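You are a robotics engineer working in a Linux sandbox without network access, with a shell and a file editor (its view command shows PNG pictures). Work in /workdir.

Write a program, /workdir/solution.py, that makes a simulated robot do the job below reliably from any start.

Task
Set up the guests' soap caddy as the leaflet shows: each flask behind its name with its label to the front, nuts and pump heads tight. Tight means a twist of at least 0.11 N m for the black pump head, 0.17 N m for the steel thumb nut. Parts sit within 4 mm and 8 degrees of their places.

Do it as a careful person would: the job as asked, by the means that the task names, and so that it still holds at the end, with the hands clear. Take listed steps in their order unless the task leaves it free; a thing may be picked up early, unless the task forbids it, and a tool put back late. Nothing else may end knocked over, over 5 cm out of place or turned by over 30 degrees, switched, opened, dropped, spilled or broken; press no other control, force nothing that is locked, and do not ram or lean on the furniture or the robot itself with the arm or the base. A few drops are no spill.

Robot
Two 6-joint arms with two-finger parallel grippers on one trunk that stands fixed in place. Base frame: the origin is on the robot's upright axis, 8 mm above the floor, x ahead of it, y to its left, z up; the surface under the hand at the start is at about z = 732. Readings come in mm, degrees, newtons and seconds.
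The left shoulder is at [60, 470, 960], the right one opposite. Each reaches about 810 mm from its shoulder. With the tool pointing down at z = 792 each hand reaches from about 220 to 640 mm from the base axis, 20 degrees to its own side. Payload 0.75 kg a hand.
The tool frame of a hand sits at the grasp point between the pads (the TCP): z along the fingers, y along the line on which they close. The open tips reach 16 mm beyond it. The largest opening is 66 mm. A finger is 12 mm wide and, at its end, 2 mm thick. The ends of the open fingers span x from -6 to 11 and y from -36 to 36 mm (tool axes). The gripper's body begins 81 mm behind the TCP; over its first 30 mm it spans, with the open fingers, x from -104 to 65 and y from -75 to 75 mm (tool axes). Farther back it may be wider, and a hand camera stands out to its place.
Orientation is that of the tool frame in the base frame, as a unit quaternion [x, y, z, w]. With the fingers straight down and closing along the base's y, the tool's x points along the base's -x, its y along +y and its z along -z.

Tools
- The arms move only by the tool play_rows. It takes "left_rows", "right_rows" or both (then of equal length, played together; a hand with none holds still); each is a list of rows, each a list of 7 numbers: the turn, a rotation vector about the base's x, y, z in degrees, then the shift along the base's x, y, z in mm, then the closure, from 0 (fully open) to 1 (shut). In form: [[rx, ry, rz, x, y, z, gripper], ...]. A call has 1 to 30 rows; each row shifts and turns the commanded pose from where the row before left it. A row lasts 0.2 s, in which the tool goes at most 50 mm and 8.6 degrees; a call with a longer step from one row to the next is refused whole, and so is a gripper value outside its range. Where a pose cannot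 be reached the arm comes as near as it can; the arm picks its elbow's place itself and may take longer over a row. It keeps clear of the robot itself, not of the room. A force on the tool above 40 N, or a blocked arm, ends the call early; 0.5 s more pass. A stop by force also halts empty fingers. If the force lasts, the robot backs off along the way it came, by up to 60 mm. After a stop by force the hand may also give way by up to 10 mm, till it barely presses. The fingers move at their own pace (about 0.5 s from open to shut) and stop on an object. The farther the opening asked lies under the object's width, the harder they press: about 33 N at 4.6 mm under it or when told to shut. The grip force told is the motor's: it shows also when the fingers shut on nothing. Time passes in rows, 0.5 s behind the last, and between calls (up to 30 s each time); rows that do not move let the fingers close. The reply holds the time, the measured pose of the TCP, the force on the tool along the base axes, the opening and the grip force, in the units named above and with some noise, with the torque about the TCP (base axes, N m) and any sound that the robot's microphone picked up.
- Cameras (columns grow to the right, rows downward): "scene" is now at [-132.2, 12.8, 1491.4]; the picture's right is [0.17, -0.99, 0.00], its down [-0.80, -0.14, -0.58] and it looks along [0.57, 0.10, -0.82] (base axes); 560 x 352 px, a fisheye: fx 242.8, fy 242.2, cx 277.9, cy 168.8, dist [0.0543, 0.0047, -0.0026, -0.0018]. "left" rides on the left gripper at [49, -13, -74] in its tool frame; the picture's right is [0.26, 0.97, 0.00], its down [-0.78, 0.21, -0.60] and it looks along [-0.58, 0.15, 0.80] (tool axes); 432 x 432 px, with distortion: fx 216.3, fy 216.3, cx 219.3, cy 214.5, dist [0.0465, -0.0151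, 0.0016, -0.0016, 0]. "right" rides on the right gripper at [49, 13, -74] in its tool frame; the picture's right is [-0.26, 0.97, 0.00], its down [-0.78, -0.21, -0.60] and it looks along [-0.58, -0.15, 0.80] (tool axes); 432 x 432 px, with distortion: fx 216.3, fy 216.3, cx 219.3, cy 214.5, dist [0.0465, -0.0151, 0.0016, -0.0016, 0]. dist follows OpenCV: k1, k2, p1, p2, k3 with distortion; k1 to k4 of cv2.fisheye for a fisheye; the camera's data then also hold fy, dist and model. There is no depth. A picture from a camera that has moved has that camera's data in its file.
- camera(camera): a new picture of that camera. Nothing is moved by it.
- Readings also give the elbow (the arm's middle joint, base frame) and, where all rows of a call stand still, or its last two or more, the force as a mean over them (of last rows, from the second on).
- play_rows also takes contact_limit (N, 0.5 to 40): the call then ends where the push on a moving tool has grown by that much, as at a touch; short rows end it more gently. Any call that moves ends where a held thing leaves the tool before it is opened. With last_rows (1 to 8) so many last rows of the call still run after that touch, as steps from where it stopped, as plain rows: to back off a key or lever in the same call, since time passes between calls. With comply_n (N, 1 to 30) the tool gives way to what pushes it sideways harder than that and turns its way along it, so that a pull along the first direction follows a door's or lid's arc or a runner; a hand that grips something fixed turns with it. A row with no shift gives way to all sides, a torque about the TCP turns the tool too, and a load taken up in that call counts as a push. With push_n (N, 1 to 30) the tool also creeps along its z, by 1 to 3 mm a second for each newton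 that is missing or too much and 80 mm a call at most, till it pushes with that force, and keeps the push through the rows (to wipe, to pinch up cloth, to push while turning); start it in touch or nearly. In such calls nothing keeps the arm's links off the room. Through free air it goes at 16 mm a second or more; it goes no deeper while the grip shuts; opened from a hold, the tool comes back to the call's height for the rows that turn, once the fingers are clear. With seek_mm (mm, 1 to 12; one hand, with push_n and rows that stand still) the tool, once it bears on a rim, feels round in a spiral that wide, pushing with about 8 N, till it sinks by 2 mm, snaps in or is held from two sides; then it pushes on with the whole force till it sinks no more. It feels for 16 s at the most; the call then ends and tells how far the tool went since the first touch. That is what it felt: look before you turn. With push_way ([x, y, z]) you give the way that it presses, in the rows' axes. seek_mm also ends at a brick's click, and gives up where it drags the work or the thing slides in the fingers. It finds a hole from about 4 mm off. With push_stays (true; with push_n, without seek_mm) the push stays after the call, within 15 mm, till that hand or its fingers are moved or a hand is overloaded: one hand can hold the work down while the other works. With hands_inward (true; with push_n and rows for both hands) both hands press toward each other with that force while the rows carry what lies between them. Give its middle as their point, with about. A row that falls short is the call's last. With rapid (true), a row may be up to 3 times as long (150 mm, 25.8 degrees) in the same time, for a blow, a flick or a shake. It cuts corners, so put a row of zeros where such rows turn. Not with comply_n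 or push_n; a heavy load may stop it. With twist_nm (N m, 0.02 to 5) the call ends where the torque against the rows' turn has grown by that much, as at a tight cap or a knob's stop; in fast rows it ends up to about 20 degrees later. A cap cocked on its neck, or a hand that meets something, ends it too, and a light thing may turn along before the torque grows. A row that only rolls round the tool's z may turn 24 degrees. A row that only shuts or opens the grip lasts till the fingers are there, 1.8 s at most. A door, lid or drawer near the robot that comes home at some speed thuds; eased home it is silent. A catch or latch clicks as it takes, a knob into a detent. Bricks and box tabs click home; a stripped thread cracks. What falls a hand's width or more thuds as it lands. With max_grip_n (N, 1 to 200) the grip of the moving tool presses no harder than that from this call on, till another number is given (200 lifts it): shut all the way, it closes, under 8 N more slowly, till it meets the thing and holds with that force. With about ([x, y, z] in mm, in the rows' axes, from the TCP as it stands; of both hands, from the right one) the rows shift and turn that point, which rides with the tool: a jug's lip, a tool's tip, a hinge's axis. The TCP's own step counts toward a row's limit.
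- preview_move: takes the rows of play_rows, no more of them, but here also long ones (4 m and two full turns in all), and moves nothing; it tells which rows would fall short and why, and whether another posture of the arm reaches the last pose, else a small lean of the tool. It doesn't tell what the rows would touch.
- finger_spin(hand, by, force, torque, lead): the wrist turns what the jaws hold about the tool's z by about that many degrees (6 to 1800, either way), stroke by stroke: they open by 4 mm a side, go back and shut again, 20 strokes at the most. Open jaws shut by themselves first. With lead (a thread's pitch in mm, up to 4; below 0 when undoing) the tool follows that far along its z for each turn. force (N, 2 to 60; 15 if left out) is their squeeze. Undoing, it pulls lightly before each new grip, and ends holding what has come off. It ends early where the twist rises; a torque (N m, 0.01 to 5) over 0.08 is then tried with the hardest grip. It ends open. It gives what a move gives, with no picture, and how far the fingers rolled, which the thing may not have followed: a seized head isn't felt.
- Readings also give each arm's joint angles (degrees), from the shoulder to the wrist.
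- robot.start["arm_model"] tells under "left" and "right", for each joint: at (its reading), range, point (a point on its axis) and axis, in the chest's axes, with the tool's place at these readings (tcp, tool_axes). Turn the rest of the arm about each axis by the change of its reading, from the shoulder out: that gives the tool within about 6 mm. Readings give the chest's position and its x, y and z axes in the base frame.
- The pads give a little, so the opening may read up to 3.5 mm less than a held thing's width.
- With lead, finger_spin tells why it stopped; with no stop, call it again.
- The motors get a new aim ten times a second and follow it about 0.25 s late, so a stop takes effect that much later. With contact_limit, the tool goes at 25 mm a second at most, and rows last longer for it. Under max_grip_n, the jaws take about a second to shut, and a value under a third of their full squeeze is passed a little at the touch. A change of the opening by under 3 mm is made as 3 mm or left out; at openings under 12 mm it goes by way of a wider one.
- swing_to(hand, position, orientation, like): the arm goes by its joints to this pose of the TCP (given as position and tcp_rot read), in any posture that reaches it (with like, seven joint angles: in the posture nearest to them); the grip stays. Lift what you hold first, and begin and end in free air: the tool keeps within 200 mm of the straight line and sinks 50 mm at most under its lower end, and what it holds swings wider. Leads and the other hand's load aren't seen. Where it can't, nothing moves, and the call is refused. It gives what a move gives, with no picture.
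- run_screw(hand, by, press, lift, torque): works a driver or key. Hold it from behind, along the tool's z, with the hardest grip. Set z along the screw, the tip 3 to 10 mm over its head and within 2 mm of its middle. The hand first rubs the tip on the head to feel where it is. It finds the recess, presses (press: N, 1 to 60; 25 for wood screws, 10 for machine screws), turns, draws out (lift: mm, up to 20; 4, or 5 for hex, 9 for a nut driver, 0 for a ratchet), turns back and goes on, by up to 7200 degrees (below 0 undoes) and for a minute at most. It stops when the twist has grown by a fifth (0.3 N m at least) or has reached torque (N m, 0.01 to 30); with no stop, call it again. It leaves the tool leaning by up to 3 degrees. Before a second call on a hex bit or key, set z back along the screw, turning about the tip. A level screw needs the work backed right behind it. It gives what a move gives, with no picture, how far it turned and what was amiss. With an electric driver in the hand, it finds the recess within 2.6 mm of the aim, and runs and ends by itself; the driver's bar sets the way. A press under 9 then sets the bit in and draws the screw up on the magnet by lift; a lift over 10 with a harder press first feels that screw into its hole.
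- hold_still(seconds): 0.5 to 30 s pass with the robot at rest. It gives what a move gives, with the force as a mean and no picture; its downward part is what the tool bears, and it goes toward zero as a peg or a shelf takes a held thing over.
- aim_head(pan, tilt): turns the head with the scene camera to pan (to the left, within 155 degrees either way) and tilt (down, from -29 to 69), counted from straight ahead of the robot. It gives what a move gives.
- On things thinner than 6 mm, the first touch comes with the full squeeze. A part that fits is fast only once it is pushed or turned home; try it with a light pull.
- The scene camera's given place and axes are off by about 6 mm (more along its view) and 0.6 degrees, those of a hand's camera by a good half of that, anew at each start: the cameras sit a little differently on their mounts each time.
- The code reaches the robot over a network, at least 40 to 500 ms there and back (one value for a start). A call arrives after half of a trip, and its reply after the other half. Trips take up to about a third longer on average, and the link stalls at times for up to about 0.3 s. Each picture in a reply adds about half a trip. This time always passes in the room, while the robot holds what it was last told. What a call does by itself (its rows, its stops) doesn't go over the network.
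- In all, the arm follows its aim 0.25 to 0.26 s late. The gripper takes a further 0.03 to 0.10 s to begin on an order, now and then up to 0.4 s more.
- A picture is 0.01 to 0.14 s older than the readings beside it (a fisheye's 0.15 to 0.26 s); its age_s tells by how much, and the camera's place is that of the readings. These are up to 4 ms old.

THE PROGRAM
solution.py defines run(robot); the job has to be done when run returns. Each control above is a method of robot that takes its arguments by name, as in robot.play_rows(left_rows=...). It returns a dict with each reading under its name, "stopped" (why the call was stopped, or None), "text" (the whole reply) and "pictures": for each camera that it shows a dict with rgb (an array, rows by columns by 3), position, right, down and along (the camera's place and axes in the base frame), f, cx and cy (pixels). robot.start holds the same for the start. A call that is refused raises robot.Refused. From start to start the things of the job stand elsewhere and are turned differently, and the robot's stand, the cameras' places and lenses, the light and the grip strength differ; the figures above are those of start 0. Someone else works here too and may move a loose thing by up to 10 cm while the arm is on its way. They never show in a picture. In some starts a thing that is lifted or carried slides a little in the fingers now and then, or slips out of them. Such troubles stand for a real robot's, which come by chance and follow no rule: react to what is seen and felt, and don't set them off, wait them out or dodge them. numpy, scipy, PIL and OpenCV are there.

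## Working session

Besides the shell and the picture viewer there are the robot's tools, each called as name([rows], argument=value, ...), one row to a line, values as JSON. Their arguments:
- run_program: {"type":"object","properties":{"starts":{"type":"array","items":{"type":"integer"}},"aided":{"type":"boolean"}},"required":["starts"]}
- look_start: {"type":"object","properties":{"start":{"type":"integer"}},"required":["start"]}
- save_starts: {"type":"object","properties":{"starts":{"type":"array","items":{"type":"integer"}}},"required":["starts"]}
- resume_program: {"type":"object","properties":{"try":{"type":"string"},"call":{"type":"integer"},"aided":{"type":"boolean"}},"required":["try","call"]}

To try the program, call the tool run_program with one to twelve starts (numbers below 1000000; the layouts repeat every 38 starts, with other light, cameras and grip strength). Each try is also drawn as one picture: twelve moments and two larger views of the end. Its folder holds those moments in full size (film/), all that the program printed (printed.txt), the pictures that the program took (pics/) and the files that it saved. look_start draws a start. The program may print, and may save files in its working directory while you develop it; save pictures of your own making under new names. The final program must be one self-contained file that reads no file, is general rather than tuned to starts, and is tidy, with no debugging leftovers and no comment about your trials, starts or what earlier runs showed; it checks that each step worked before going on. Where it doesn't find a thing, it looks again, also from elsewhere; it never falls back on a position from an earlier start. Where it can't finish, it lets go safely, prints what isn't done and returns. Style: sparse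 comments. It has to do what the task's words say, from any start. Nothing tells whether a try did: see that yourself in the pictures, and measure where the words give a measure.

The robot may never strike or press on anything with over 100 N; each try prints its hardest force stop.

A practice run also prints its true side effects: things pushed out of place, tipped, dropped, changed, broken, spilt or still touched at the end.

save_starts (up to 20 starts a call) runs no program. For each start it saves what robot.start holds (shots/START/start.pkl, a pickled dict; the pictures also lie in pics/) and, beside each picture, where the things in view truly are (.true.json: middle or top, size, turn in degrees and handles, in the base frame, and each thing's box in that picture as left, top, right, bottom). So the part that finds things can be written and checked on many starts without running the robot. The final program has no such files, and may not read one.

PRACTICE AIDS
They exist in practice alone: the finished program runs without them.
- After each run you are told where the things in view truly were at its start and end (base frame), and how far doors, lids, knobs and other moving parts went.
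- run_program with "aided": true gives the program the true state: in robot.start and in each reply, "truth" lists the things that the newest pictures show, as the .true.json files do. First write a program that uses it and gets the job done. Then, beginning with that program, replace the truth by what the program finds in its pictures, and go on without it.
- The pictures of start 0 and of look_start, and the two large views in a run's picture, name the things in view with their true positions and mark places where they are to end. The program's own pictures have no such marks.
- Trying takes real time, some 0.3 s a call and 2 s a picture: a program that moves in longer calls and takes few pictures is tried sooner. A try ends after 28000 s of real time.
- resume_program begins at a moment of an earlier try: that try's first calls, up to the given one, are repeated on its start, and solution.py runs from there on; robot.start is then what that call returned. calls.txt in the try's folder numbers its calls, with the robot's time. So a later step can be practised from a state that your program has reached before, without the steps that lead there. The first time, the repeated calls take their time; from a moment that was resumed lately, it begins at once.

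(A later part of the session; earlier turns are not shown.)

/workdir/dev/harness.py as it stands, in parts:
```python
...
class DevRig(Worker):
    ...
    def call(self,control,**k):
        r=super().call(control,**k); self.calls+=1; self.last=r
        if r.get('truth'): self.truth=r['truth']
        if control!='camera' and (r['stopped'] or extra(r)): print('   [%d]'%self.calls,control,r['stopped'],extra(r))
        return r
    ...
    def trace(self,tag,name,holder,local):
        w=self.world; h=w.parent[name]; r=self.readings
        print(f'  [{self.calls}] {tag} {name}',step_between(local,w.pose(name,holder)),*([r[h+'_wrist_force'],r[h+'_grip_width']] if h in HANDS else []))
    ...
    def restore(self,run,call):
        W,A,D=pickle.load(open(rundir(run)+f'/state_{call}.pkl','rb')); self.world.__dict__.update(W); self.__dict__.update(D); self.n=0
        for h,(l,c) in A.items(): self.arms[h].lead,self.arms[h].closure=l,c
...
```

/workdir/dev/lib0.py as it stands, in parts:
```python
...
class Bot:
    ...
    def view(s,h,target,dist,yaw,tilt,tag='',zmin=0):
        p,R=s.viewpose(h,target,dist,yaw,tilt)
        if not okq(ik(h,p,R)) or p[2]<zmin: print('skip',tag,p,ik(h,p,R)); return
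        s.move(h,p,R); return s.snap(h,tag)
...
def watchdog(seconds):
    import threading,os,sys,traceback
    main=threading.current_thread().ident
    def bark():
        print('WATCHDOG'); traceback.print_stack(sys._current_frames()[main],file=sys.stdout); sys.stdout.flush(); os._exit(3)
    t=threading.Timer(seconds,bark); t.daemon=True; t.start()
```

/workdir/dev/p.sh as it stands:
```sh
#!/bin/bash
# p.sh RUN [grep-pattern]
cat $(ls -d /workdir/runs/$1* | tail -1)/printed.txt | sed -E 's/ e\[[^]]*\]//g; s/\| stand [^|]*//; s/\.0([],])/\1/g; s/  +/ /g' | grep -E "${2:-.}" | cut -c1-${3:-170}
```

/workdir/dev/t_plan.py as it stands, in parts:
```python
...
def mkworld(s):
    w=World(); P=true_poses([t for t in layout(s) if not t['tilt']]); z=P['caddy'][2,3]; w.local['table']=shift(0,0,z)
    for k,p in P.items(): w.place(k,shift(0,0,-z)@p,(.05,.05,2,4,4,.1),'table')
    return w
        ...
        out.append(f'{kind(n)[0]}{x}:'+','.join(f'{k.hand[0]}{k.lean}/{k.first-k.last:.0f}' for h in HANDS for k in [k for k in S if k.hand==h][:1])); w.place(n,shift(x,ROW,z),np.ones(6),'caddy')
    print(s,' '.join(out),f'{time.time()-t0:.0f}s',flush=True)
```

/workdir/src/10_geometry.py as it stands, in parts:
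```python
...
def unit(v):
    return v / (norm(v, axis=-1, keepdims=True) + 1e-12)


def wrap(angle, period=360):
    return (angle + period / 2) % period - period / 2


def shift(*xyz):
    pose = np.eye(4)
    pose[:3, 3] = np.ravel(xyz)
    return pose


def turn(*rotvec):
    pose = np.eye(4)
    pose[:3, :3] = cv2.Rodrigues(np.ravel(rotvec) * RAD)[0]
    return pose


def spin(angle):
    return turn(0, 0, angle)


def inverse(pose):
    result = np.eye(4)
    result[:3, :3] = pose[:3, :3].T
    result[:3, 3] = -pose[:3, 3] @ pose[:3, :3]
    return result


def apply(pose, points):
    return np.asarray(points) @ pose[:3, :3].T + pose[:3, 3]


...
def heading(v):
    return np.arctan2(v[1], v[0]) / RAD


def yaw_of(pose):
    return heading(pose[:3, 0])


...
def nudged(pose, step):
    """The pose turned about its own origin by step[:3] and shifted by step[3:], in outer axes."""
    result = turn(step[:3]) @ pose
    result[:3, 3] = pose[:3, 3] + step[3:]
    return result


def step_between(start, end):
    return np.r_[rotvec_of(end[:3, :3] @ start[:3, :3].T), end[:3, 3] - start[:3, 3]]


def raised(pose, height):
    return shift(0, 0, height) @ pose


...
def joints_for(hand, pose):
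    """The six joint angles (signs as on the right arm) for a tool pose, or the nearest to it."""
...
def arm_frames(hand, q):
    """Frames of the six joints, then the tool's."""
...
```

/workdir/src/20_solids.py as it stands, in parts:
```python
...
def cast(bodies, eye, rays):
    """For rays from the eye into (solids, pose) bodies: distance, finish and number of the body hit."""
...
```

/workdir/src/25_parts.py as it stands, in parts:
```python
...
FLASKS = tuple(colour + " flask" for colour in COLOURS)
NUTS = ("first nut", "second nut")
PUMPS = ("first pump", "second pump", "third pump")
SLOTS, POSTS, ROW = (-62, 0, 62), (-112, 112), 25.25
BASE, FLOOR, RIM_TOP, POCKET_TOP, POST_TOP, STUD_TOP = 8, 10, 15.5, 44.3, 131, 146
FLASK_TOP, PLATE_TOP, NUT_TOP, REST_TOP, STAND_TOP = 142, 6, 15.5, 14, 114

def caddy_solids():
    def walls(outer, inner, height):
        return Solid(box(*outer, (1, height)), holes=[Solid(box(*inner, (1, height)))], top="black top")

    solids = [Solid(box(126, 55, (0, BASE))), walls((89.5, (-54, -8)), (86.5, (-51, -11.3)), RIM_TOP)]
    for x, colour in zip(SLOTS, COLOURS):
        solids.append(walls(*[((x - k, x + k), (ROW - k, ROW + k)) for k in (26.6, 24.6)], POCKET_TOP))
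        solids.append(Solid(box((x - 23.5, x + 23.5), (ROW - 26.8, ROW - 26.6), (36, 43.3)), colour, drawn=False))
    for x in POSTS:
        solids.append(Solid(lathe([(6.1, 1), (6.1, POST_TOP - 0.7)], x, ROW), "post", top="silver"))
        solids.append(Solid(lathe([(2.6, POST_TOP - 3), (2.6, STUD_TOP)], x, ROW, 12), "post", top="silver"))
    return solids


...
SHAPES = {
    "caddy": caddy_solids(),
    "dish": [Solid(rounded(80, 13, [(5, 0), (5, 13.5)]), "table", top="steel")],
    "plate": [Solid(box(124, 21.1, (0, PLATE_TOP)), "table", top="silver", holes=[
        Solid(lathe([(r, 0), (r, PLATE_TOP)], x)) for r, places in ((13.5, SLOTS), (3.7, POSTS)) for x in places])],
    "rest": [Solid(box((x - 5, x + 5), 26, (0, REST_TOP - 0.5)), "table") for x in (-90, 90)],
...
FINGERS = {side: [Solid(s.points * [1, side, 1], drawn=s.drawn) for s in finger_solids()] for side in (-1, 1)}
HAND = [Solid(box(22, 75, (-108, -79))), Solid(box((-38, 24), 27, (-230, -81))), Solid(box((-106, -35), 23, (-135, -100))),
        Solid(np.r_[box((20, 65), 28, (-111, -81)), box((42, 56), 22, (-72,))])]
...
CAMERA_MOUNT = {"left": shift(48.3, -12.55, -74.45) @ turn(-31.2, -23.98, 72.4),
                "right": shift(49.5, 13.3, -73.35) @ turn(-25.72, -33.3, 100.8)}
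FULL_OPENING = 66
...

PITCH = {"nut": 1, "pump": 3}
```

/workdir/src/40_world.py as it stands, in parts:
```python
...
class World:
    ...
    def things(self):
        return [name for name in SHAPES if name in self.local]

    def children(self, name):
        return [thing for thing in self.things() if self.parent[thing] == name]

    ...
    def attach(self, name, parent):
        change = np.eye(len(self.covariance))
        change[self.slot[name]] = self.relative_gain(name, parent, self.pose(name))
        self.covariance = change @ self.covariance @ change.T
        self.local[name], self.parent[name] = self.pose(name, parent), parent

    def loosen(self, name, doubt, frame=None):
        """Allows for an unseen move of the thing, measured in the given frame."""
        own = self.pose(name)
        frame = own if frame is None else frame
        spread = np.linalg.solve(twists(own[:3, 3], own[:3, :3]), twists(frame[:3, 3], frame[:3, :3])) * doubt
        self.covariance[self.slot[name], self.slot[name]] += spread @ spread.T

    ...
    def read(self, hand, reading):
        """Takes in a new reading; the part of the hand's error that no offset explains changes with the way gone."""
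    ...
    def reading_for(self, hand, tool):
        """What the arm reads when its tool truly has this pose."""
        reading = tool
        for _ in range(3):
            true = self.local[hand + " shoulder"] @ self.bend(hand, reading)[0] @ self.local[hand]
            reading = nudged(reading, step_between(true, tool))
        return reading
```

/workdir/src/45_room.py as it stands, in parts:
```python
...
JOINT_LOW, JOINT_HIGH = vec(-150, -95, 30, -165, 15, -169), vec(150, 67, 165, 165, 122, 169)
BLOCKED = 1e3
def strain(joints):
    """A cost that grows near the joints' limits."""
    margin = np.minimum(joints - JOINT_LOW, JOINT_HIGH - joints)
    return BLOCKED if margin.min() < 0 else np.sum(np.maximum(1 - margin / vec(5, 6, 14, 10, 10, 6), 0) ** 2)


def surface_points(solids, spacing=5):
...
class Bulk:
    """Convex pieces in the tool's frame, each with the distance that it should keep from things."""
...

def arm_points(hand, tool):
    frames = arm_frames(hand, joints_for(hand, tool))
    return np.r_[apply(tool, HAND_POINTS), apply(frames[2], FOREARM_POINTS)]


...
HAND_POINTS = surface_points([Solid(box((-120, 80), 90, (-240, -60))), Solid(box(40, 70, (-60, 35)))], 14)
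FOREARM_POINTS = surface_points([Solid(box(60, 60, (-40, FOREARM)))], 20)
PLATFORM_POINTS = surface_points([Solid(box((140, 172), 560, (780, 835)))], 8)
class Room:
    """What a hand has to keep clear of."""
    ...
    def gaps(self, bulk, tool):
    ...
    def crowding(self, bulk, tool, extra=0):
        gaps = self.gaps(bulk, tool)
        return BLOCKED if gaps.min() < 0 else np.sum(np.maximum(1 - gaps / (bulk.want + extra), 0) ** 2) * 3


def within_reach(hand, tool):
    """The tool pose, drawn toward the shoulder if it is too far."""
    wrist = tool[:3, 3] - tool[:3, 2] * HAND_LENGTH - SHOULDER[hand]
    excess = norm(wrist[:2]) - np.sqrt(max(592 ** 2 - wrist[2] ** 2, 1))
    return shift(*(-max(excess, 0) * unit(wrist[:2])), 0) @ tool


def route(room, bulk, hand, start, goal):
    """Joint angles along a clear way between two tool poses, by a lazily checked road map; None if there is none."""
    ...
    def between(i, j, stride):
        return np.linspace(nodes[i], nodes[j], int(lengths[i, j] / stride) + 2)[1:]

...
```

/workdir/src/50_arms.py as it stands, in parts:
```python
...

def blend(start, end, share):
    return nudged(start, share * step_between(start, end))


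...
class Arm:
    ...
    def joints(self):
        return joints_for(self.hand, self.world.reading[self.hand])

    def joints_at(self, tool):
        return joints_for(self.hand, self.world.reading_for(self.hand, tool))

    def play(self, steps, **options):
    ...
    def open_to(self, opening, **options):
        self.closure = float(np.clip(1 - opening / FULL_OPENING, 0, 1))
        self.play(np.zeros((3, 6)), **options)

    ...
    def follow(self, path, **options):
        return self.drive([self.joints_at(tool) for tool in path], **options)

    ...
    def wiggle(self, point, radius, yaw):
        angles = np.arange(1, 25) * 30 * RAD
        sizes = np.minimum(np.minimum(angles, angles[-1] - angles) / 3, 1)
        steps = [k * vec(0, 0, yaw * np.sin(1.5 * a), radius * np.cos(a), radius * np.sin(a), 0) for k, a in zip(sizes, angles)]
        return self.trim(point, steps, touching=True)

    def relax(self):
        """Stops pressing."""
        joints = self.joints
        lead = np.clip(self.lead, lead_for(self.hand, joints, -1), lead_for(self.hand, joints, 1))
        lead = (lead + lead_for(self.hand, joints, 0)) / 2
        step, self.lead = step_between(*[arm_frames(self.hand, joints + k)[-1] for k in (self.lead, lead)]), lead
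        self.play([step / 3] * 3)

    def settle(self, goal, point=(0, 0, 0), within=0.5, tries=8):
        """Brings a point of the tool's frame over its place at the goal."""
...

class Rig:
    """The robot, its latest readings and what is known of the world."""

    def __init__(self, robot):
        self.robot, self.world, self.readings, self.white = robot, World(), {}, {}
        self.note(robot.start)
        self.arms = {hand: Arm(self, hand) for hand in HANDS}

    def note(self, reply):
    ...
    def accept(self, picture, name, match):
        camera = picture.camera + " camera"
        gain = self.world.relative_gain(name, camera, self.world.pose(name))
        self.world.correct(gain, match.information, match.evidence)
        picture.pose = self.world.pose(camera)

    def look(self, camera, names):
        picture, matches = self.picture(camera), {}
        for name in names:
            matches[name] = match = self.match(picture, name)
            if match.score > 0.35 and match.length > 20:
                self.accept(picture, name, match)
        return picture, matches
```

```bash
cd /workdir; cp -r src src_old2; cat > src/47_plans.py <<'E'
# ---------------------------------------------------------------- choosing grips

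# width: between the pads; opening: of the jaws around it; tips: height of the fingertips on the part;
# entry: how high it stays if it catches on its seat's edge; lift: how far it comes straight down to its seat.
Handling = namedtuple("Handling", "width opening tips entry lift", defaults=(0, 0))
HANDLING = {"dish": Handling(1.5, 17.5, 6, 5.5, 22), "flask": Handling(23, 43, 124, 34.5, 52),
            "plate": Handling(42, 53, -3, 21, 36), "nut": Handling(23, 37, 2.5, 3, 22),
            "pump": Handling(31.5, 44, 2.5, 8, 118), "pump's top": Handling(21, 34, 37.5)}
Grip = namedtuple("Grip", "hand handling lean tool")
LEANS = (0, 10, 20, 30, 38, 45, 52, -10, -20, -30, -38)
FLAT_LEANS = (60, 70, 80, 90, 105, 120, 135, -50, -65, -80, -95)
PAD = vec(3.5, 0, 8)
APPROACH = 56
NOZZLE = np.linspace((0, -12, 43), (0, -28, 40), 6)
bulk_for = functools.cache(Bulk)


def kind(name):
    return name.split()[-1]


def backed(tool, distance):
    return tool @ shift(0, 0, -distance)


def hold_at(point, bearing, lean):
    """A tool pose that points toward the bearing as it leans, with its lowest fingertip corner level with the point."""
    rise = max((16 - PAD[2]) * np.cos(lean * RAD) + 5.5 * abs(np.sin(lean * RAD)), 5.5)
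    return shift(point + rise * UP) @ spin(bearing) @ turn(0, -lean, 0) @ DOWNWARD @ shift(-PAD)


def holds(part):
    """Tool poses in the part's frame, with their leans, extra costs and the piece that is gripped."""
    tips = HANDLING[part].tips
    if part == "dish":
        for x, y, bearing, lean in itertools.product((-35, 0, 35), (-17.3, 17.3), (0, 180), LEANS):
            yield hold_at(vec(x, y, tips), bearing, lean), lean, abs(x) / 15, part
    elif part == "plate":
        for x, aslant, bearing, lean in itertools.product((-20, 0, 20), (-20, -14, -8, 0, 8, 14, 20), (0, 180), LEANS):
            slanted = shift(x, 0, 3) @ turn(aslant, 0, 0) @ shift(0, 0, -3 - 0.27 * abs(aslant))
            yield slanted @ hold_at(tips * UP, bearing, lean), lean, abs(x) / 5 + abs(aslant) / 6, part
            if not aslant:
                yield hold_at(vec(x, 0, 0.8), bearing, lean), lean, abs(x) / 5 + 8, part
    else:
        pieces = [piece for piece in HANDLING if part in piece]
        for piece, bearing, lean in itertools.product(pieces, range(0, 360, 15), LEANS + FLAT_LEANS):
            yield hold_at(HANDLING[piece].tips * UP, bearing, lean), lean, (lean < 0) / 2 + (piece != part), piece


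def nozzle_gap(tool, opening):
    """Between a pump's nozzle and the fingers of a tool that is given in the pump's frame."""
    fingers = bulk_for(opening).planes[len(HAND):]
    return (fingers[..., :3] @ apply(inverse(tool), NOZZLE).T + fingers[..., 3:]).max(1).min() - 3


@functools.cache
def ways_to_hold(name):
    """Grips with their costs."""
    found = []
    for tool, lean, cost, piece in holds(kind(name)):
        handling = HANDLING[piece]
        planes, own = bulk_for(handling.opening).planes, apply(inverse(tool), POINTS[name][::3])
        if name in FLASKS + PUMPS and (planes[..., :3] @ own.T + planes[..., 3:]).max(1).min() < 1:
            continue
        if name in PUMPS and (nozzle_gap(tool, handling.width) < 1.5
                              or min(nozzle_gap(backed(tool, k), handling.opening) for k in (0, 15, 30, 45)) < 3.5):
            continue
        found += [(cost + (lean / 40) ** 2, Grip(hand, handling, lean, tool)) for hand in HANDS]
    return found


def ranked(options):
    return sorted((option for option in options if option[0] < BLOCKED), key=lambda option: option[0])


def some(options, count):
    """The best of the ranked options and a sample of the rest."""
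    return options[:count] + options[count::len(options) // count + 1]


# The holder of a move is what the part is left on; None if it is held out for the other hand.
Move = namedtuple("Move", "cost grip holder pose", defaults=(BLOCKED, None, None, None))


def cheaper(*moves):
    return min(moves, key=lambda move: move.cost)


class Planner:
    """Finds a grip that takes a part from where it is to one of its places, or else to a place in between."""

    def __init__(self, world, name, held=None):
        self.world, self.name, self.lift, pose = world, name, HANDLING[kind(name)].lift, world.pose(name)
        self.room = Room(world, [name], [hand_points(world.pose(held.hand), held.handling.opening)] if held else [])
        lift = 0 if held else 25 if world.parent[name] == "table" else self.lift
        self.first = ranked((cost + self.cost(grip, pose, lift), grip) for cost, grip in ways_to_hold(name)
                            if not held or name in PUMPS and grip.hand != held.hand)
        if held:
            self.room, self.first = Room(world, [name]), [((held.lean / 40) ** 2, held)] + self.first

    def cost(self, grip, pose, lift):
        tool, total = pose @ grip.tool, 0
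        for at in (tool, raised(tool, lift), backed(tool, APPROACH)):
            if total < BLOCKED:
                total += strain(joints_for(grip.hand, at))
        for at in (tool, raised(tool, min(lift, 25)), backed(tool, APPROACH / 2)):
            if total < BLOCKED:
                total += self.room.crowding(bulk_for(grip.handling.opening), at)
        return total

    def best(self, places):
        """places(grip) lists the poses on the caddy in which that grip may leave the part."""
        move = self.direct(places, "caddy")
        if move.cost < 4:
            return move
        last = ranked((cost + min((self.cost(grip, place, self.lift) for place in places(grip)), default=BLOCKED), grip)
                      for cost, grip in ways_to_hold(self.name) if cost < 5)
        if last and self.first:
            move = self.by_way_of(self.stops(), last, move)
            move = self.hand_to_hand(last, move) if self.name in PUMPS else move
        return move

    def direct(self, places, holder):
        move = Move()
        for cost, grip in self.first:
            for place in places(grip) if cost < move.cost else ():
                move = cheaper(move, Move(cost + self.cost(grip, place, self.lift), grip, holder, place))
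        return move

    def stops(self):
        """Where the part can be left for a while."""
        world, name = self.world, self.name
        if name == "plate" and "rest" in world.local:
            return [Move(4, None, "rest", world.pose("rest") @ shift(0, y, REST_TOP)) for y in (0, -14, 14)]
        if name not in PUMPS:
            return free_spots(world, name, np.eye(4))
        holes = [world.pose("stand") @ shift(x, 0, STAND_TOP) for x in SLOTS] if "stand" in world.local else []
        others = [world.pose(pump)[:3, 3] for pump in world.things() if pump != name]
        return [Move(5, None, "stand", hole @ spin(yaw)) for hole in holes for yaw in range(0, 360, 20)
                if norm(others - hole[:3, 3], axis=1).min() > 20]

    def by_way_of(self, stops, last, move):
        def cheapest(grips, stop, bound):
            found = Move(bound)
            for cost, grip in some(grips, 7):
                if cost < found.cost:
                    found = cheaper(found, Move(cost + self.cost(grip, stop.pose, self.lift if stop.holder == "stand" else 25), grip))
            return found

        for stop in stops:
            there = cheapest(self.first, stop, move.cost - stop.cost - last[0][0] - 0.3)
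            onward = cheapest(last, stop, move.cost - stop.cost - there.cost) if there.grip else there
            if onward.grip:
                move = stop._replace(cost=stop.cost + there.cost + onward.cost, grip=there.grip)
        return move

    def hand_to_hand(self, last, move):
        height = self.room.floor + 190
        for cost, giver in some([option for option in self.first if abs(option[1].lean) > 35], 25):
            beside = Room(self.world, SHAPES, [hand_points(shift(500, 0, height) @ backed(giver.tool, k), giver.handling.opening)
                                               for k in (0, APPROACH)])
            for more, taker in some([option for option in last if option[1].hand != giver.hand], 40):
                total, tool = cost + more - 1, shift(500, 0, height) @ taker.tool
                if total < move.cost and taker.handling != giver.handling:
                    total += sum(beside.crowding(bulk_for(taker.handling.opening), backed(tool, k), 6) for k in (0, APPROACH))
                    for x, yaw in itertools.product((270, 320, 370), range(0, 360, 15)) if total < move.cost - 0.2 else ():
                        stop = shift(x, 0, height) @ spin(yaw)
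                        free = norm(self.room.points - (stop[:3, 3] - 90 * UP), axis=1).min() > 40
                        there = total + abs(x - 320) / 200 + (self.cost(giver, stop, 0) if free else BLOCKED)
                        if there < move.cost:
                            move = cheaper(move, Move(there + self.cost(taker, stop, 0), giver, None, stop))
        return move


def free_spots(world, name, attitude):
    """Moves to the bare table, which cost more close to other things."""
    points = Room(world, [name]).points[:, :2]
    tree, outline = cKDTree(points[::3]), POINTS[name][::7]
    floor, found = world.pose("table")[2, 3], []
    for x, y, yaw in itertools.product(range(260, 520, 35), range(-350, 351, 35), range(0, 360, 360 if name in NUTS else 45)):
        spot = shift(x, y, floor) @ spin(yaw) @ attitude
        gap = tree.query(apply(spot, outline)[:, :2], distance_upper_bound=60)[0].min()
        if gap > 18:
            found.append(Move(3 + max(50 - gap, 0) / 15 + abs(y) / 400, None, "table", spot))
    return ranked(found)


def best_stroke(world, name, options):
    """Of the grips with costs, the one that turns the part best clockwise, and how far it can."""
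    room, pose, known = Room(world, [name]), world.pose(name), {}

    def possible(grip, angle):
        tool = spin(-angle) @ grip.tool
        key = (*grip[:3], round(heading(tool[:3, 1]) / 7.5) % 48)
        if key not in known:
            tools = [backed(pose @ tool, k) for k in (0, APPROACH / 2, APPROACH)]
            known[key] = (all(strain(joints_for(grip.hand, at)) < 0.9 for at in tools[::2])
                          and all(room.crowding(bulk_for(grip.handling.opening), at) < 1.5 for at in tools))
        return known[key]

    strokes = []
    for cost, grip in options:
        angle = next((k for k in np.arange(0, 250, 7.5) if not possible(grip, k)), 250) - 7.5
        strokes.append((angle / (1.5 + cost), grip, angle))
    return max(strokes, key=lambda stroke: stroke[0])[1:]
E
python - <<'E'
p='/workdir/src/45_room.py'; s=open(p).read()
a=s.index('def arm_points'); b=s.index('FOREARM_POINTS = ')
s=s[:a]+'''def hand_points(tool, opening):
    fingers = [(FINGER_POINTS + [0, opening / 2, 0]) * [1, side, 1] for side in (-1, 1)]
    return apply(tool, np.concatenate([HAND_POINTS, *fingers]))


def arm_points(hand, tool, opening):
    frames = arm_frames(hand, joints_for(hand, tool))
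    return np.r_[hand_points(tool, opening), apply(frames[2], FOREARM_POINTS)]


POINTS = {name: surface_points(solids) for name, solids in SHAPES.items()}
CORNERS = {name: box(*zip(points.min(0), points.max(0))) for name, points in POINTS.items()}
HAND_POINTS, FINGER_POINTS = surface_points(HAND, 12), surface_points(FINGERS[1])
'''+s[b:]
open(p,'w').write(s)
p='/workdir/src/25_parts.py'; s=open(p).read()
s=s.replace('''

PITCH = {"nut": 1, "pump": 3}
''','')
s=s.replace('''

def caddy_solids''','''
# start: height at which it takes; angle: from there to its seat; snug, firm: twists in N m.
Thread = namedtuple("Thread", "start pitch angle snug firm")
THREADS = {"nut": Thread(143, 1, 2160, 0.12, 0.22), "pump": Thread(144, 3, 720, 0.15, 0.2)}


def caddy_solids''')
open(p,'w').write(s)
p='/workdir/src/50_arms.py'; s=open(p).read()
s=s.replace('''def blend(start, end, share):
    return nudged(start, share * step_between(start, end))
''','''class Setback(Exception):
    """A step did not work and has to be tried anew."""
''')
s=s.replace('''        return joints_for(self.hand, self.world.reading_for(self.hand, tool))
''','''        joints = joints_for(self.hand, self.world.reading_for(self.hand, tool))
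        if joints[2] < JOINT_LOW[2] - 9:
            raise Setback(f"the {self.hand} hand cannot reach so far")
        return joints
''')
a=s.index('    def look(self')
s=s[:a]+'''    def fit(self, picture, name):
        """Corrects a thing's pose by the picture, allowing for a slip or a nudge if it fits badly."""
        world, match = self.world, self.match(picture, name)
        if match.length > 20 and match.score < 0.6 and world.parent[name] != "caddy":
            covariance = world.covariance.copy()
            if world.parent[name] in HANDS:
                world.loosen(name, (3, 9, 3, 5, 0.3, 6), world.pose(world.parent[name]) @ shift(PAD))
            else:
                world.loosen(name, (0, 0, 4, 7, 7, 0))
            second = self.match(picture, name)
            if second.score > max(match.score + 0.15, 0.45) and second.length > 0.7 * match.length:
                match = second
            else:
                world.covariance = covariance
        if match.score > GOOD_FIT and match.length > 20:
            self.accept(picture, name, match)
        return match

    def look(self, camera, names):
        picture = self.picture(camera)
        return picture, {name: self.fit(picture, name) for name in names}
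'''
s=s.replace('class Rig:','GOOD_FIT = 0.38\n\n\nclass Rig:')
open(p,'w').write(s)
E
cat > src/70_skills.py <<'E'
# ---------------------------------------------------------------- handling the parts

def park_pose(hand):
    return shift(270, 410 * SIDE[hand], 1090) @ DOWNWARD


def other(hand):
    return HANDS[hand == "left"]


class Worker(Rig):
    def __init__(self, robot):
        super().__init__(robot)
        self.grips, self.turned = {}, {}

    def load(self, hand):
        return next(iter(self.world.children(hand)), None)

    def held(self, name):
        """The grip in which a part is held now, if any."""
        hand = self.world.parent.get(name)
        return self.grips[hand]._replace(tool=inverse(self.world.local[name])) if hand in HANDS else None

    def travel(self, hand, goal):
        world, arm, partner, load = self.world, self.arms[hand], self.arms[other(hand)], self.load(hand)
        if norm(step_between(arm.tool, goal)) < 12:
            return
        room = Room(world, [load], [arm_points(partner.hand, partner.tool, partner.opening)])
        bulk = Bulk(arm.opening, apply(world.local[load], CORNERS[load]) if load else None)
        way = route(room, bulk, hand, arm.tool, goal)
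        if way is None:
            raise Setback(f"no clear way for the {hand} hand")
        stopped = arm.follow([arm_frames(hand, joints)[-1] for joints in way], pace=25 if load else 35)
        if stopped:
            raise Setback(stopped)

    def park(self, *hands):
        for hand in hands:
            if norm(step_between(self.arms[hand].tool, park_pose(hand))) > 40:
                self.travel(hand, park_pose(hand))

    def watch(self, hand, name, points):
        """Brings a free hand's camera to where it sees most of the points. Tells whether it could."""
        world, partner, middle, views = self.world, self.arms[other(hand)], np.mean(points, axis=0), []
        room = Room(world, more=[arm_points(partner.hand, raised(partner.tool, k), FULL_OPENING) for k in (0, -50)])
        bulk, bodies = bulk_for(FULL_OPENING), self.bodies(hand, name)[1:]
        for turned, lean, distance in itertools.product(range(-60, 61, 20), (0, 20, 35, 50, 62), (130, 170, 220, 280)):
            bearing = heading(middle - SHOULDER[hand]) + turned
            tool = shift(middle) @ spin(bearing) @ turn(0, -lean, 0) @ DOWNWARD @ shift(0.2 * distance - 32, 0, -distance)
            cost = strain(joints_for(hand, tool))
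            if cost < BLOCKED and room.gaps(bulk, tool).min() > 30:
                eye = apply(tool, CAMERA_MOUNT[hand][:3, 3])
                hidden = cast(bodies, eye, unit(points - eye))[0] < norm(points - eye, axis=1) - 10
                views.append((cost + 4 * hidden.mean() + distance / 120 + abs(lean - 45) / 50 + abs(turned) / 200, tool))
        if views:
            self.arms[hand].open_to(FULL_OPENING)
            self.travel(hand, ranked(views)[0][1])
        return bool(views)

    def see(self, camera, name, *others):
        """Takes a picture and fits the thing. Tells whether it is where it was thought; None if it is out of view."""
        world = self.world
        marks = ["plate" if world.parent.get("plate") == "caddy" and name != "plate" else "caddy", "stand"]
        match = self.look(camera, [k for k in dict.fromkeys((*marks, *others)) if k in world.local and k != name] + [name])[1][name]
        return match.score > GOOD_FIT if match.length > 20 else None

    def close_on(self, name, grip):
        arm = self.arms[grip.hand]
        arm.settle(self.world.pose(name) @ grip.tool, PAD, within=0.9, tries=5)
        arm.open_to(0)
        self.grips[grip.hand] = grip
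        if abs(arm.opening - grip.handling.width) > 4:
            raise Setback(f"the grip missed the {name}")

    def grasp(self, name, grip, stages=(APPROACH - 10, 20, 0)):
        """Closes in on a part along the fingers, with a look before each stage."""
        world, arm = self.world, self.arms[grip.hand]
        arm.open_to(grip.handling.opening)
        self.travel(grip.hand, backed(world.pose(name) @ grip.tool, APPROACH))
        for distance in stages:
            world.loosen(name, (0, 0, 0.5, 1, 1, 0))
            if not self.see(grip.hand, name):
                raise Setback(f"the {name} is not where it was")
            arm.settle(backed(world.pose(name) @ grip.tool, distance), PAD, within=2, tries=3)
        if distance:
            arm.follow([backed(world.pose(name) @ grip.tool, distance * k / 3) for k in (2, 1, 0)], pace=10)
        self.close_on(name, grip)

    def withdraw(self, hand):
        arm = self.arms[hand]
        arm.open_to(self.grips[hand].handling.opening)
        arm.follow([within_reach(hand, backed(arm.tool, APPROACH * k / 3)) for k in (1, 2, 3)], pace=15)

    def pick(self, name, grip):
        world, arm, holder = self.world, self.arms[grip.hand], self.world.parent[name]
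        self.grasp(name, grip)
        miss = apply(inverse(arm.tool) @ world.pose(name) @ grip.tool, PAD) - PAD
        world.place(name, shift(miss * vec(1, 0, 1)) @ inverse(grip.tool), np.zeros(6), grip.hand)
        world.loosen(name, (1.5, 2, 1.5, 1, 0.3, 1.5), arm.tool @ shift(PAD))
        if holder in HANDS:
            self.withdraw(holder)
        else:
            lift = 30 if holder == "table" else HANDLING[kind(name)].lift
            arm.follow([raised(arm.tool, lift * k / 6) for k in range(1, 7)], pace=12)
        if not self.see(grip.hand, name):
            raise Setback(f"the {name} did not come along")

    def put(self, name, hand, holder, local):
        world, arm, handling = self.world, self.arms[hand], HANDLING[kind(name)]
        entry = handling.entry if holder == "caddy" else 0

        def goal(height):
            return raised(world.pose(holder) @ local @ inverse(world.local[name]), height)

        def above():
            return world.pose(name, holder)[2, 3] - local[2, 3]

        self.travel(hand, goal(handling.lift if entry or name in PUMPS else 25))
        rim = apply(world.pose(holder) @ local, CORNERS[name] * vec(1, 1, 0) + UP * (entry + 4))
        cameras = [hand] + [other(hand)] * bool(entry and name not in PUMPS and self.watch(other(hand), name, rim))
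        around = [k for k in world.children("caddy") if k != "dish"] if entry else []
        for height in [handling.lift - 8, 22] if name in PUMPS else [entry + 12, entry + 6, entry + 6] if entry else [10]:
            world.loosen(name, (0.2, 0.7, 0.2, 0.4, 0.05, 0.6), arm.tool @ shift(PAD))
            if not any([self.see(camera, name, *around) for camera in cameras]):
                raise Setback(f"the {name} is not in the hand as it was")
            if above() > height + 30:
                arm.follow([goal(k) for k in np.linspace(above(), height, 7)[1:]], pace=15)
            arm.settle(goal(height), world.local[name][:3, 3], within=0.45 if height == entry + 6 else 1)
        for radius in (0, 1.5, 3):
            if radius:
                arm.wiggle(world.local[name][:3, 3], radius, radius * 40 / CORNERS[name][-1, 0] * (kind(name) not in THREADS))
            arm.follow([raised(arm.tool, max(entry - 10, -4) - above())], pace=3, touching=True)
            self.trace("lowered", name, holder, local)
            if above() < max(entry - 5, 2):
                break
        else:
            raise Setback(f"the {name} does not go into its place")
        if above() > 0.5:
            arm.follow([goal(-4)], pace=6, touching=True)
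            self.trace("down", name, holder, local)

    def leave_on(self, holder, name):
        self.world.attach(name, holder)
        self.world.loosen(name, (1, 1, 1.5, 1.5, 1.5, 1.5))
        if holder != "table":
            self.world.loosen(holder, (0, 0, 0.3, 0.7, 0.7, 0))

    def let_go(self, name, holder):
        hand = self.world.parent[name]
        self.arms[hand].relax()
        self.leave_on(holder, name)
        self.withdraw(hand)

    def bring(self, name, places):
        """Sets a part into one of its places on the caddy, changing grips on the way if need be, and keeps hold of it."""
        world = self.world
        for _ in range(4):
            held = self.held(name)
            move = Planner(world, name, held).best(places)
            if not move.grip:
                raise Setback(f"no grip takes the {name} to its place")
            hand = move.grip.hand
            self.planned(name, move)
            local = inverse(world.pose(move.holder)) @ move.pose
            if not held:
                self.park(other(hand))
            if move.grip is not held:
                self.pick(name, move.grip)
            self.park(other(hand))
            if move.holder is None:
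                self.travel(hand, move.pose @ inverse(world.local[name]))
                continue
            self.put(name, hand, move.holder, local)
            if move.holder == "caddy":
                return hand
            self.let_go(name, move.holder)
            self.see(hand, name)
        raise Setback(f"the {name} does not get to its place")

    def swing(self, name, hand, angle, sink=0.0, **options):
        """Turns a hand clockwise about a part's axis. Gives how far it went and why it stopped."""
        arm, axis = self.arms[hand], self.world.pose(name)[:3, 3]
        start = arm.tool
        path = [shift(axis - UP * sink * share) @ spin(-angle * share) @ shift(-axis) @ start
                for share in np.linspace(0, 1, int(abs(angle) / 7.6) + 2)[1:]]
        stopped = arm.follow(path, **options)
        return wrap(yaw_of(start @ inverse(arm.tool)) - angle / 2) + angle / 2, stopped

    def stroke(self, name, grip, angle, firmly):
        """Turns a gripped part along its thread. Tells whether its twist stopped the hand."""
        world, thread = self.world, THREADS[kind(name)]
        turned, stopped = self.swing(name, grip.hand, angle, 0.5 + thread.pitch * angle / 360, touching=True,
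                                     pace=5 if firmly else 30, twist_nm=thread.firm if firmly else thread.snug)
        self.turned[name] += turned
        self.stroked(name, grip, angle, firmly, turned, stopped)
        if name in PUMPS:
            world.local[name] = world.local[name] @ shift(0, 0, -thread.pitch * turned / 360) @ spin(-turned * (not firmly))
            world.loosen(name, (0.2, 0.2, 9 if stopped or firmly else 3, 0.7, 0.7, 0.2))
        else:
            world.local[name][2, 3] = thread.start - thread.pitch * min(self.turned[name], thread.angle) / 360
        world.loosen("caddy", (0, 0, 0.2, 0.5, 0.5, 0))
        if stopped and "torque" not in stopped:
            raise Setback(stopped)
        return bool(stopped)

    def screw(self, name, grip=None):
        """Runs a part down its thread and tightens it. It may be in a grip already."""
        world, thread = self.world, THREADS[kind(name)]
        options = [option for option in ways_to_hold(name) if 0 <= option[1].lean < 55]
        angle = best_stroke(world, name, [(0, grip)])[1] if grip else 0
        snug, firm, tries = False, 0, 0
        for count in range(80):
            if angle > 5:
                stopped = self.stroke(name, grip, min(angle, 28) if snug else angle, snug)
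                seated = self.turned[name] > 0.9 * thread.angle
                firm, tries = firm + (snug and stopped), tries + snug
                snug = stopped and seated
            if firm == 2 or tries == 4 or self.turned[name] > 1.35 * thread.angle:
                break
            before = grip
            grip, angle = best_stroke(world, name, [(cost + 0.7 * bool(before and before.hand != k.hand), k) for cost, k in options])
            if angle < 10:
                raise Setback(f"no grip turns the {name}")
            if name in NUTS and before and before[:3] == grip[:3]:
                self.turn_back(name, grip, angle, count % 3 == 0 or snug)
                continue
            if before:
                self.withdraw(before.hand)
            self.park(other(grip.hand))
            self.grasp(name, grip, [APPROACH])
        self.withdraw(grip.hand)
        if firm < 2 and tries < 4:
            raise Setback(f"the {name} does not get tight")

    def turn_back(self, name, grip, angle, look):
        """Opens the jaws and takes them round a nut to where their stroke starts."""
        world, arm = self.world, self.arms[grip.hand]
        arm.open_to(grip.handling.opening)
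        gone = wrap(yaw_of(world.pose(name) @ grip.tool @ inverse(arm.tool)) - angle / 2) + angle / 2
        arm.follow([world.pose(name) @ spin(-k) @ grip.tool for k in np.linspace(gone, 0, int(abs(gone) / 7.6) + 2)[1:]])
        if look and self.see(grip.hand, name) is False:
            raise Setback(f"the {name} is not on its stud")
        self.close_on(name, grip)
E
cat >> dev/harness.py <<'E'
    def planned(self,name,m):
        g=m.grip; print(f'== [{self.calls}] {name} {g.hand} lean {g.lean} w{g.handling.width} to {m.holder} cost {m.cost:.1f}',m.pose[:3,3])
    def stroked(self,name,g,angle,firmly,turned,stopped):
        r=self.readings; h=g.hand; w=self.world
        print(f'  [{self.calls}] stroke {name} {h[0]}{g.lean} w{r[h+"_grip_width"]} {"FIRM"*firmly} {turned:.0f}/{angle:.0f} sum {self.turned[name]:.0f} {"STOP"*bool(stopped)} Tz {r[h+"_torque"][2]} F',r[h+'_wrist_force'],'pad',apply(inverse(w.pose(name))@w.pose(h),PAD))
E
sed -i "s/if control!='camera' and (r\['stopped'\] or extra(r)): print/if control!='camera' and (r['stopped'] and 'torque grew' not in r['stopped'] or extra(r)): print/" dev/harness.py
cat > dev/t_pp.py <<'E'
from t_plan import *
for s in eval(sys.argv[1]):
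    w=mkworld(s); C=w.pose('caddy'); out=[]; t0=time.time()
    for h in HANDS: w.read(h,park_pose(h))
    put=lambda n,l:w.place(n,l,np.ones(6),'caddy')
    def go(n,places,tag):
        held=None; t=tag+':'
        for i in range(4):
            m=Planner(w,n,held).best(places); g=m.grip
            if not g: t+='NONE'; break
            t+=f'{g.hand[0]}{g.lean}{"T"*(g.handling.width==21)}/{m.cost:.0f}'
            if m.holder=='caddy': break
            t+='>'+str(m.holder)[0]+'>'
            if m.holder: w.place(n,inverse(w.pose(m.holder))@m.pose,np.ones(6),m.holder); held=None
            else: w.read(g.hand,m.pose@g.tool); w.place(n,inverse(g.tool),np.ones(6),g.hand); held=g
        out.append(t); put(n,inverse(C)@places(g)[0])
    if 'stand' not in w.local: w.place('stand',w.local[PUMPS[1]]@shift(0,0,-114),np.ones(6),'table')
    P=sorted([p for p in PUMPS if p in w.local],key=lambda p:-w.pose(p)[1,3])
    for p in P: w.attach(p,'stand')
    L=[('dish',[shift(0,-31.1,10)@spin(y) for y in(0,180)])]+[(f,[shift(x,ROW,10)]) for f,x in zip(FLASKS,SLOTS)][::-1]+[('plate',[shift(0,ROW,POST_TOP)@spin(y) for y in(0,180)])]
    L+=[(n,[shift(x,ROW,143)@spin(y) for y in range(0,360,30)]) for n,x in zip(NUTS,POSTS)]+[(n,[shift(x,ROW,144)]) for n,x in zip(P,SLOTS[::1 if C[1,0]<0 else -1])]
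    for n,locs in L:
        if n in w.local: go(n,lambda g:[C@l for l in locs],kind(n)[:2])
    print(s,' '.join(k for k in out if '>' in k or 'NONE' in k or 'pu' in k or int(k.split('/')[-1])>3),f'{time.time()-t0:.0f}s',flush=True)
E
timeout 570 python dev/t_pp.py "range(0,19)" > /tmp/a & timeout 570 python dev/t_pp.py "range(19,38)" > /tmp/b; wait; cat /tmp/a /tmp/b
```

```text
0 di:NONE fl:l0/3>t>l20/0 nu:r0/3>t>l20/0 pu:r52/3>N>l38T/2 pu:r52/3>N>l38T/2 pu:r30/1 7s
1 pu:r10/0 pu:r0/0 pu:r0/0 2s
2 pu:l60T/4 pu:r-65/4>N>l0T/1 pu:r52/2 3s
3 pu:r-50/2>N>l20T/1 pu:r70/3 pu:r60/2 3s
4 pu:r45/1 pu:r30/1 pu:r20/0 2s
5 pu:r38T/2 pu:r20/0 pu:r0/0 2s
6 pu:r38T/4>N>l60/3 pu:r38/1 3s
7 pu:r45T/5>N>l70/3 pu:r80/11>N>l20T/5 pu:r70/4 3s
8 pu:r45/1 pu:r30/1 pu:r10/0 2s
9 pu:r0/0 pu:r0/0 pu:r0/0 2s
10 fl:l20/4>t>r10/0 pu:r38T/4>N>l70/3 pu:r60T/3 pu:r20/0 4s
11 pu:r-50/3>N>l30T/2 pu:r60/3 pu:r52/2 3s
12 fl:l60/4 pu:r45/2 pu:r30/1 pu:r20/0 2s
13 pl:l10/6 pu:r52/2 pu:r38/1 pu:r20/0 2s
14 pu:r38T/4>N>l70/3 pu:r52T/3 pu:r30/1 3s
15 pu:r60/2 pu:r45/1 2s
16 pu:r38T/4>N>l52/2 pu:r60/2 pu:r30/1 3s
17 pu:r52/2 pu:r30/1 2s
18 di:l-10/4>t>l-10/0 fl:l0/4>t>l30/1 pu:r60T/4 pu:r52/2 pu:r30/1 3s
19 fl:l30/5>t>r20/0 pu:r60T/3 pu:r45/1 pu:r10/0 4s
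20 pu:r38T/4>N>l52/2 pu:r38T/10>N>r38T/9>N>r38T/9>N>r38T/9>N> pu:r60/2 5s
21 nu:r0/3>t>l20/0 pu:r38T/8>N>l-65/6 pu:r70T/4 pu:r30/1 5s
22 pu:r38T/5>N>l52/2 pu:r80T/5 pu:r52/2 4s
23 pu:r70/4 pu:r38T/2 pu:r30/1 2s
24 di:l0/4>t>r10/0 pu:r20/1 pu:r0/0 pu:r0/0 3s
25 pu:r52T/3 pu:r45/2 pu:r30/1 2s
26 fl:l0/4>t>r20/0 pu:r52T/3 pu:r45/1 pu:r0/0 3s
27 di:l0/3>t>r-10/0 fl:l0/3>t>r10/0 pu:r-80T/6 pu:r45/3 pu:r20/0 3s
28 nu:r0/3>t>l0/0 pu:r38T/4>N>l60/3 pu:r52T/5 pu:r30/1 6s
29 nu:r0/3>t>l0/0 pu:r38T/4>N>l70/3 pu:r70/4 pu:r38/1 5s
30 fl:l70/4 pu:r38/1 pu:r30/1 pu:r30/1 2s
31 pu:r38T/4>N>l52/2 pu:r52T/3 pu:r30/1 3s
32 pu:r38T/6>N>l-50/2 pu:r-50/3 3s
33 pu:r52/2 pu:r20/1 pu:r10/0 2s
34 pu:r60T/3 pu:r45/1 pu:r20/0 2s
35 pu:r-50/3>N>l30T/2 pu:r45/2 3s
36 pu:r70/4 pu:r38T/2 pu:r30/1 2s
37 di:l0/4>t>r0/0 fl:l38/5>t>r20/0 pu:r45/1 pu:r20/0 3s
```

```bash
cd /workdir; cat > solution.py <<'E'
import sys; sys.path.insert(0,'/workdir/dev')
from harness import *
def run(robot):
    watchdog(900)
    rig=DevRig(robot); w=rig.world; rig.restore('023',315)
    def tr(name):
        rig.call('camera',camera='scene'); p=w.pose(name)[:2,3]; return [(t['centre'],t['yaw'],t['tilt']) for t in rig.truth if norm(p-t['centre'][:2])<15 and 'plate' not in t['name']]
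    name=PUMPS[0]; h='left'; a=rig.arms[h]
    g,ang=best_stroke(w,name,[k for k in ways_to_hold(name) if k[1].hand==h and k[1].lean==30]); print(g[:3],ang)
    rig.grasp(name,g,[APPROACH]); T=a.tool; ax=w.pose(name)[:3,3]
    def go(*L):
        a.follow([shift(ax+UP*z)@spin(-k)@shift(-ax)@T for k,z in L],touching=True,pace=8); print(L,'Tz',rig.readings[h+'_torque'][2],'dz',round(a.tool[2,3]-T[2,3],1),tr(name))
    for k in (10,18,26,34,42):
        go((k/2,0),(k,0)); go((k/2,0),(0,1),(-10,2)); go((-10,7)); go((-10,-2)); go((0,0))
    rig.withdraw(h)
E
```

```text
(no output)
```

resume_program(try="023_start34", call=315, aided=true)

```text
start 34: the program ran to its end; ended at 600 s after 58 calls; force stops 0; side effects: none; picture: runs/027_start34/film.png
truly, at the start (base frame, mm): black bottle caddy middle [417.0, 27.0, 810.0], turned -89.0 degrees; steel drip dish middle [554.0, 308.0, 744.0], turned 65.0 degrees; teal shampoo flask middle [431.0, 326.0, 808.0], turned -109.0 degrees; pink conditioner flask middle [525.0, 449.0, 808.0], turned -116.0 degrees; orange shower gel flask middle [331.0, 259.0, 808.0], turned 41.0 degrees; silver lock plate middle [239.0, 15.0, 754.0], turned -93.0 degrees; steel thumb nut middle [443.0, -138.0, 745.0], turned -40.0 degrees; steel thumb nut middle [347.0, -292.0, 745.0], turned -5.0 degrees; black pump head middle [426.0, -210.0, 826.0], turned -86.0 degrees; black pump head middle [430.0, -271.0, 826.0], turned -86.0 degrees; black pump head middle [434.0, -333.0, 826.0], turned -86.0 degrees; grey drying stand middle [437.0, -271.0, 794.0], turned -86.0 degrees; grey plate rest middle [239.0, 15.0, 744.0], turned -93.0 degrees
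truly, at the end (base frame, mm): black bottle caddy middle [402.0, 15.0, 810.0], turned -78.0 degrees; steel drip dish middle [371.0, 9.0, 754.0], turned -78.0 degrees; teal shampoo flask middle [414.0, 80.0, 818.0], turned -79.0 degrees; pink conditioner flask middle [426.0, 19.0, 818.0], turned -78.0 degrees; orange shower gel flask middle [439.0, -41.0, 818.0], turned -78.0 degrees; silver lock plate middle [427.0, 20.0, 871.0], turned 102.0 degrees; steel thumb nut middle [443.0, -138.0, 745.0], turned -40.0 degrees; steel thumb nut middle [347.0, -292.0, 745.0], turned -5.0 degrees; black pump head middle [424.0, 12.0, 856.0], turned -14.0 degrees; black pump head middle [429.0, -273.0, 826.0], turned -85.0 degrees; black pump head middle [434.0, -335.0, 826.0], turned -85.0 degrees; grey plate rest middle [239.0, 15.0, 744.0], turned -93.0 degrees; grey drying stand middle [436.0, -273.0, 794.0], turned -85.0 degrees
('left', Handling(width=31.5, opening=44, tips=2.5, entry=8, lift=118), 30) 75.0
#0 [318] left  plate 0.79/668/2.5 | stand 0.74/260/4.6 | first  0.76/294/1.8 e[-0.2  1.   0.3 -1.3]
((5.0, 0), (10, 0)) Tz 0.08 dz 0.9 [([443.0, 28.0, 819.0], -91.0, 1), ([440.0, 21.0, 857.0], -25.0, 1)]
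((5.0, 0), (0, 1), (-10, 2)) Tz -0.6 dz 2.6 [([442.0, 28.0, 820.0], -86.0, 0), ([441.0, 21.0, 858.0], -9.0, 0)]
((-10, 7),) Tz -0.09 dz 7.3 [([443.0, 28.0, 818.0], -87.0, 0), ([442.0, 19.0, 863.0], -8.0, 1)]
((-10, -2),) Tz 0.01 dz 7.3 [([443.0, 28.0, 818.0], -88.0, 0), ([443.0, 19.0, 863.0], -7.0, 1)]
((0, 0),) Tz 0.03 dz 2.7 [([443.0, 28.0, 818.0], -88.0, 0), ([439.0, 22.0, 859.0], -17.0, 4)]
((9.0, 0), (18, 0)) Tz 0.07 dz 0.8 [([443.0, 28.0, 819.0], -90.0, 1), ([439.0, 22.0, 857.0], -35.0, 1)]
((9.0, 0), (0, 1), (-10, 2)) Tz -0.04 dz 7.4 [([443.0, 27.0, 819.0], -87.0, 1), ([442.0, 20.0, 863.0], -22.0, 1)]
((-10, 7),) Tz -0.03 dz 8.6 [([442.0, 28.0, 818.0], -87.0, 0), ([441.0, 20.0, 864.0], -22.0, 1)]
((-10, -2),) Tz 0.03 dz 8.8 [([443.0, 28.0, 818.0], -87.0, 0), ([444.0, 18.0, 865.0], -22.0, 1)]
((0, 0),) Tz 0.02 dz 7.3 [([443.0, 28.0, 818.0], -88.0, 0), ([439.0, 21.0, 863.0], -31.0, 4)]
((13.0, 0), (26, 0)) Tz -0.04 dz 1.5 [([443.0, 27.0, 819.0], -89.0, 1), ([437.0, 25.0, 858.0], -58.0, 5)]
((13.0, 0), (0, 1), (-10, 2)) Tz -0.5 dz 3.9 []
((-10, 7),) Tz -0.09 dz 6.3 []
((-10, -2),) Tz 0.04 dz 4.2 [([433.0, 19.0, 822.0], -76.0, 9)]
((0, 0),) Tz -0.03 dz 4.3 []
((17.0, 0), (34, 0)) Tz 0.11 dz 3.5 []
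((17.0, 0), (0, 1), (-10, 2)) Tz -0.07 dz 6.3 [([433.0, 20.0, 821.0], -77.0, 7)]
((-10, 7),) Tz -0.11 dz 6.2 [([433.0, 20.0, 821.0], -78.0, 7)]
((-10, -2),) Tz 0.06 dz 4.5 [([434.0, 20.0, 821.0], -78.0, 8)]
((0, 0),) Tz -0.02 dz 4.0 [([434.0, 20.0, 821.0], -78.0, 8)]
((21.0, 0), (42, 0)) Tz 0.07 dz 3.1 []
((21.0, 0), (0, 1), (-10, 2)) Tz -0.06 dz 4.6 [([434.0, 20.0, 821.0], -78.0, 6)]
((-10, 7),) Tz -0.07 dz 4.5 [([433.0, 19.0, 821.0], -78.0, 6)]
((-10, -2),) Tz 0.04 dz 3.9 [([435.0, 20.0, 821.0], -79.0, 7)]
((0, 0),) Tz -0.02 dz 4.2 [([434.0, 20.0, 821.0], -79.0, 6)]
```

```bash
cd /workdir; dev/p.sh 027 | head -16
```

```text
('left', Handling(width=31.5, opening=44, tips=2.5, entry=8, lift=118), 30) 75.0
#0 [318] left plate 0.79/668/2.5 | first 0.76/294/1.8
((5, 0), (10, 0)) Tz 0.08 dz 0.9 [([443, 28, 819], -91, 1), ([440, 21, 857], -25, 1)]
((5, 0), (0, 1), (-10, 2)) Tz -0.6 dz 2.6 [([442, 28, 820], -86, 0), ([441, 21, 858], -9, 0)]
((-10, 7),) Tz -0.09 dz 7.3 [([443, 28, 818], -87, 0), ([442, 19, 863], -8, 1)]
((-10, -2),) Tz 0.01 dz 7.3 [([443, 28, 818], -88, 0), ([443, 19, 863], -7, 1)]
((0, 0),) Tz 0.03 dz 2.7 [([443, 28, 818], -88, 0), ([439, 22, 859], -17, 4)]
((9, 0), (18, 0)) Tz 0.07 dz 0.8 [([443, 28, 819], -90, 1), ([439, 22, 857], -35, 1)]
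((9, 0), (0, 1), (-10, 2)) Tz -0.04 dz 7.4 [([443, 27, 819], -87, 1), ([442, 20, 863], -22, 1)]
((-10, 7),) Tz -0.03 dz 8.6 [([442, 28, 818], -87, 0), ([441, 20, 864], -22, 1)]
((-10, -2),) Tz 0.03 dz 8.8 [([443, 28, 818], -87, 0), ([444, 18, 865], -22, 1)]
((0, 0),) Tz 0.02 dz 7.3 [([443, 28, 818], -88, 0), ([439, 21, 863], -31, 4)]
((13, 0), (26, 0)) Tz -0.04 dz 1.5 [([443, 27, 819], -89, 1), ([437, 25, 858], -58, 5)]
((13, 0), (0, 1), (-10, 2)) Tz -0.5 dz 3.9 []
((-10, 7),) Tz -0.09 dz 6.3 []
((-10, -2),) Tz 0.04 dz 4.2 [([433, 19, 822], -76, 9)]
```

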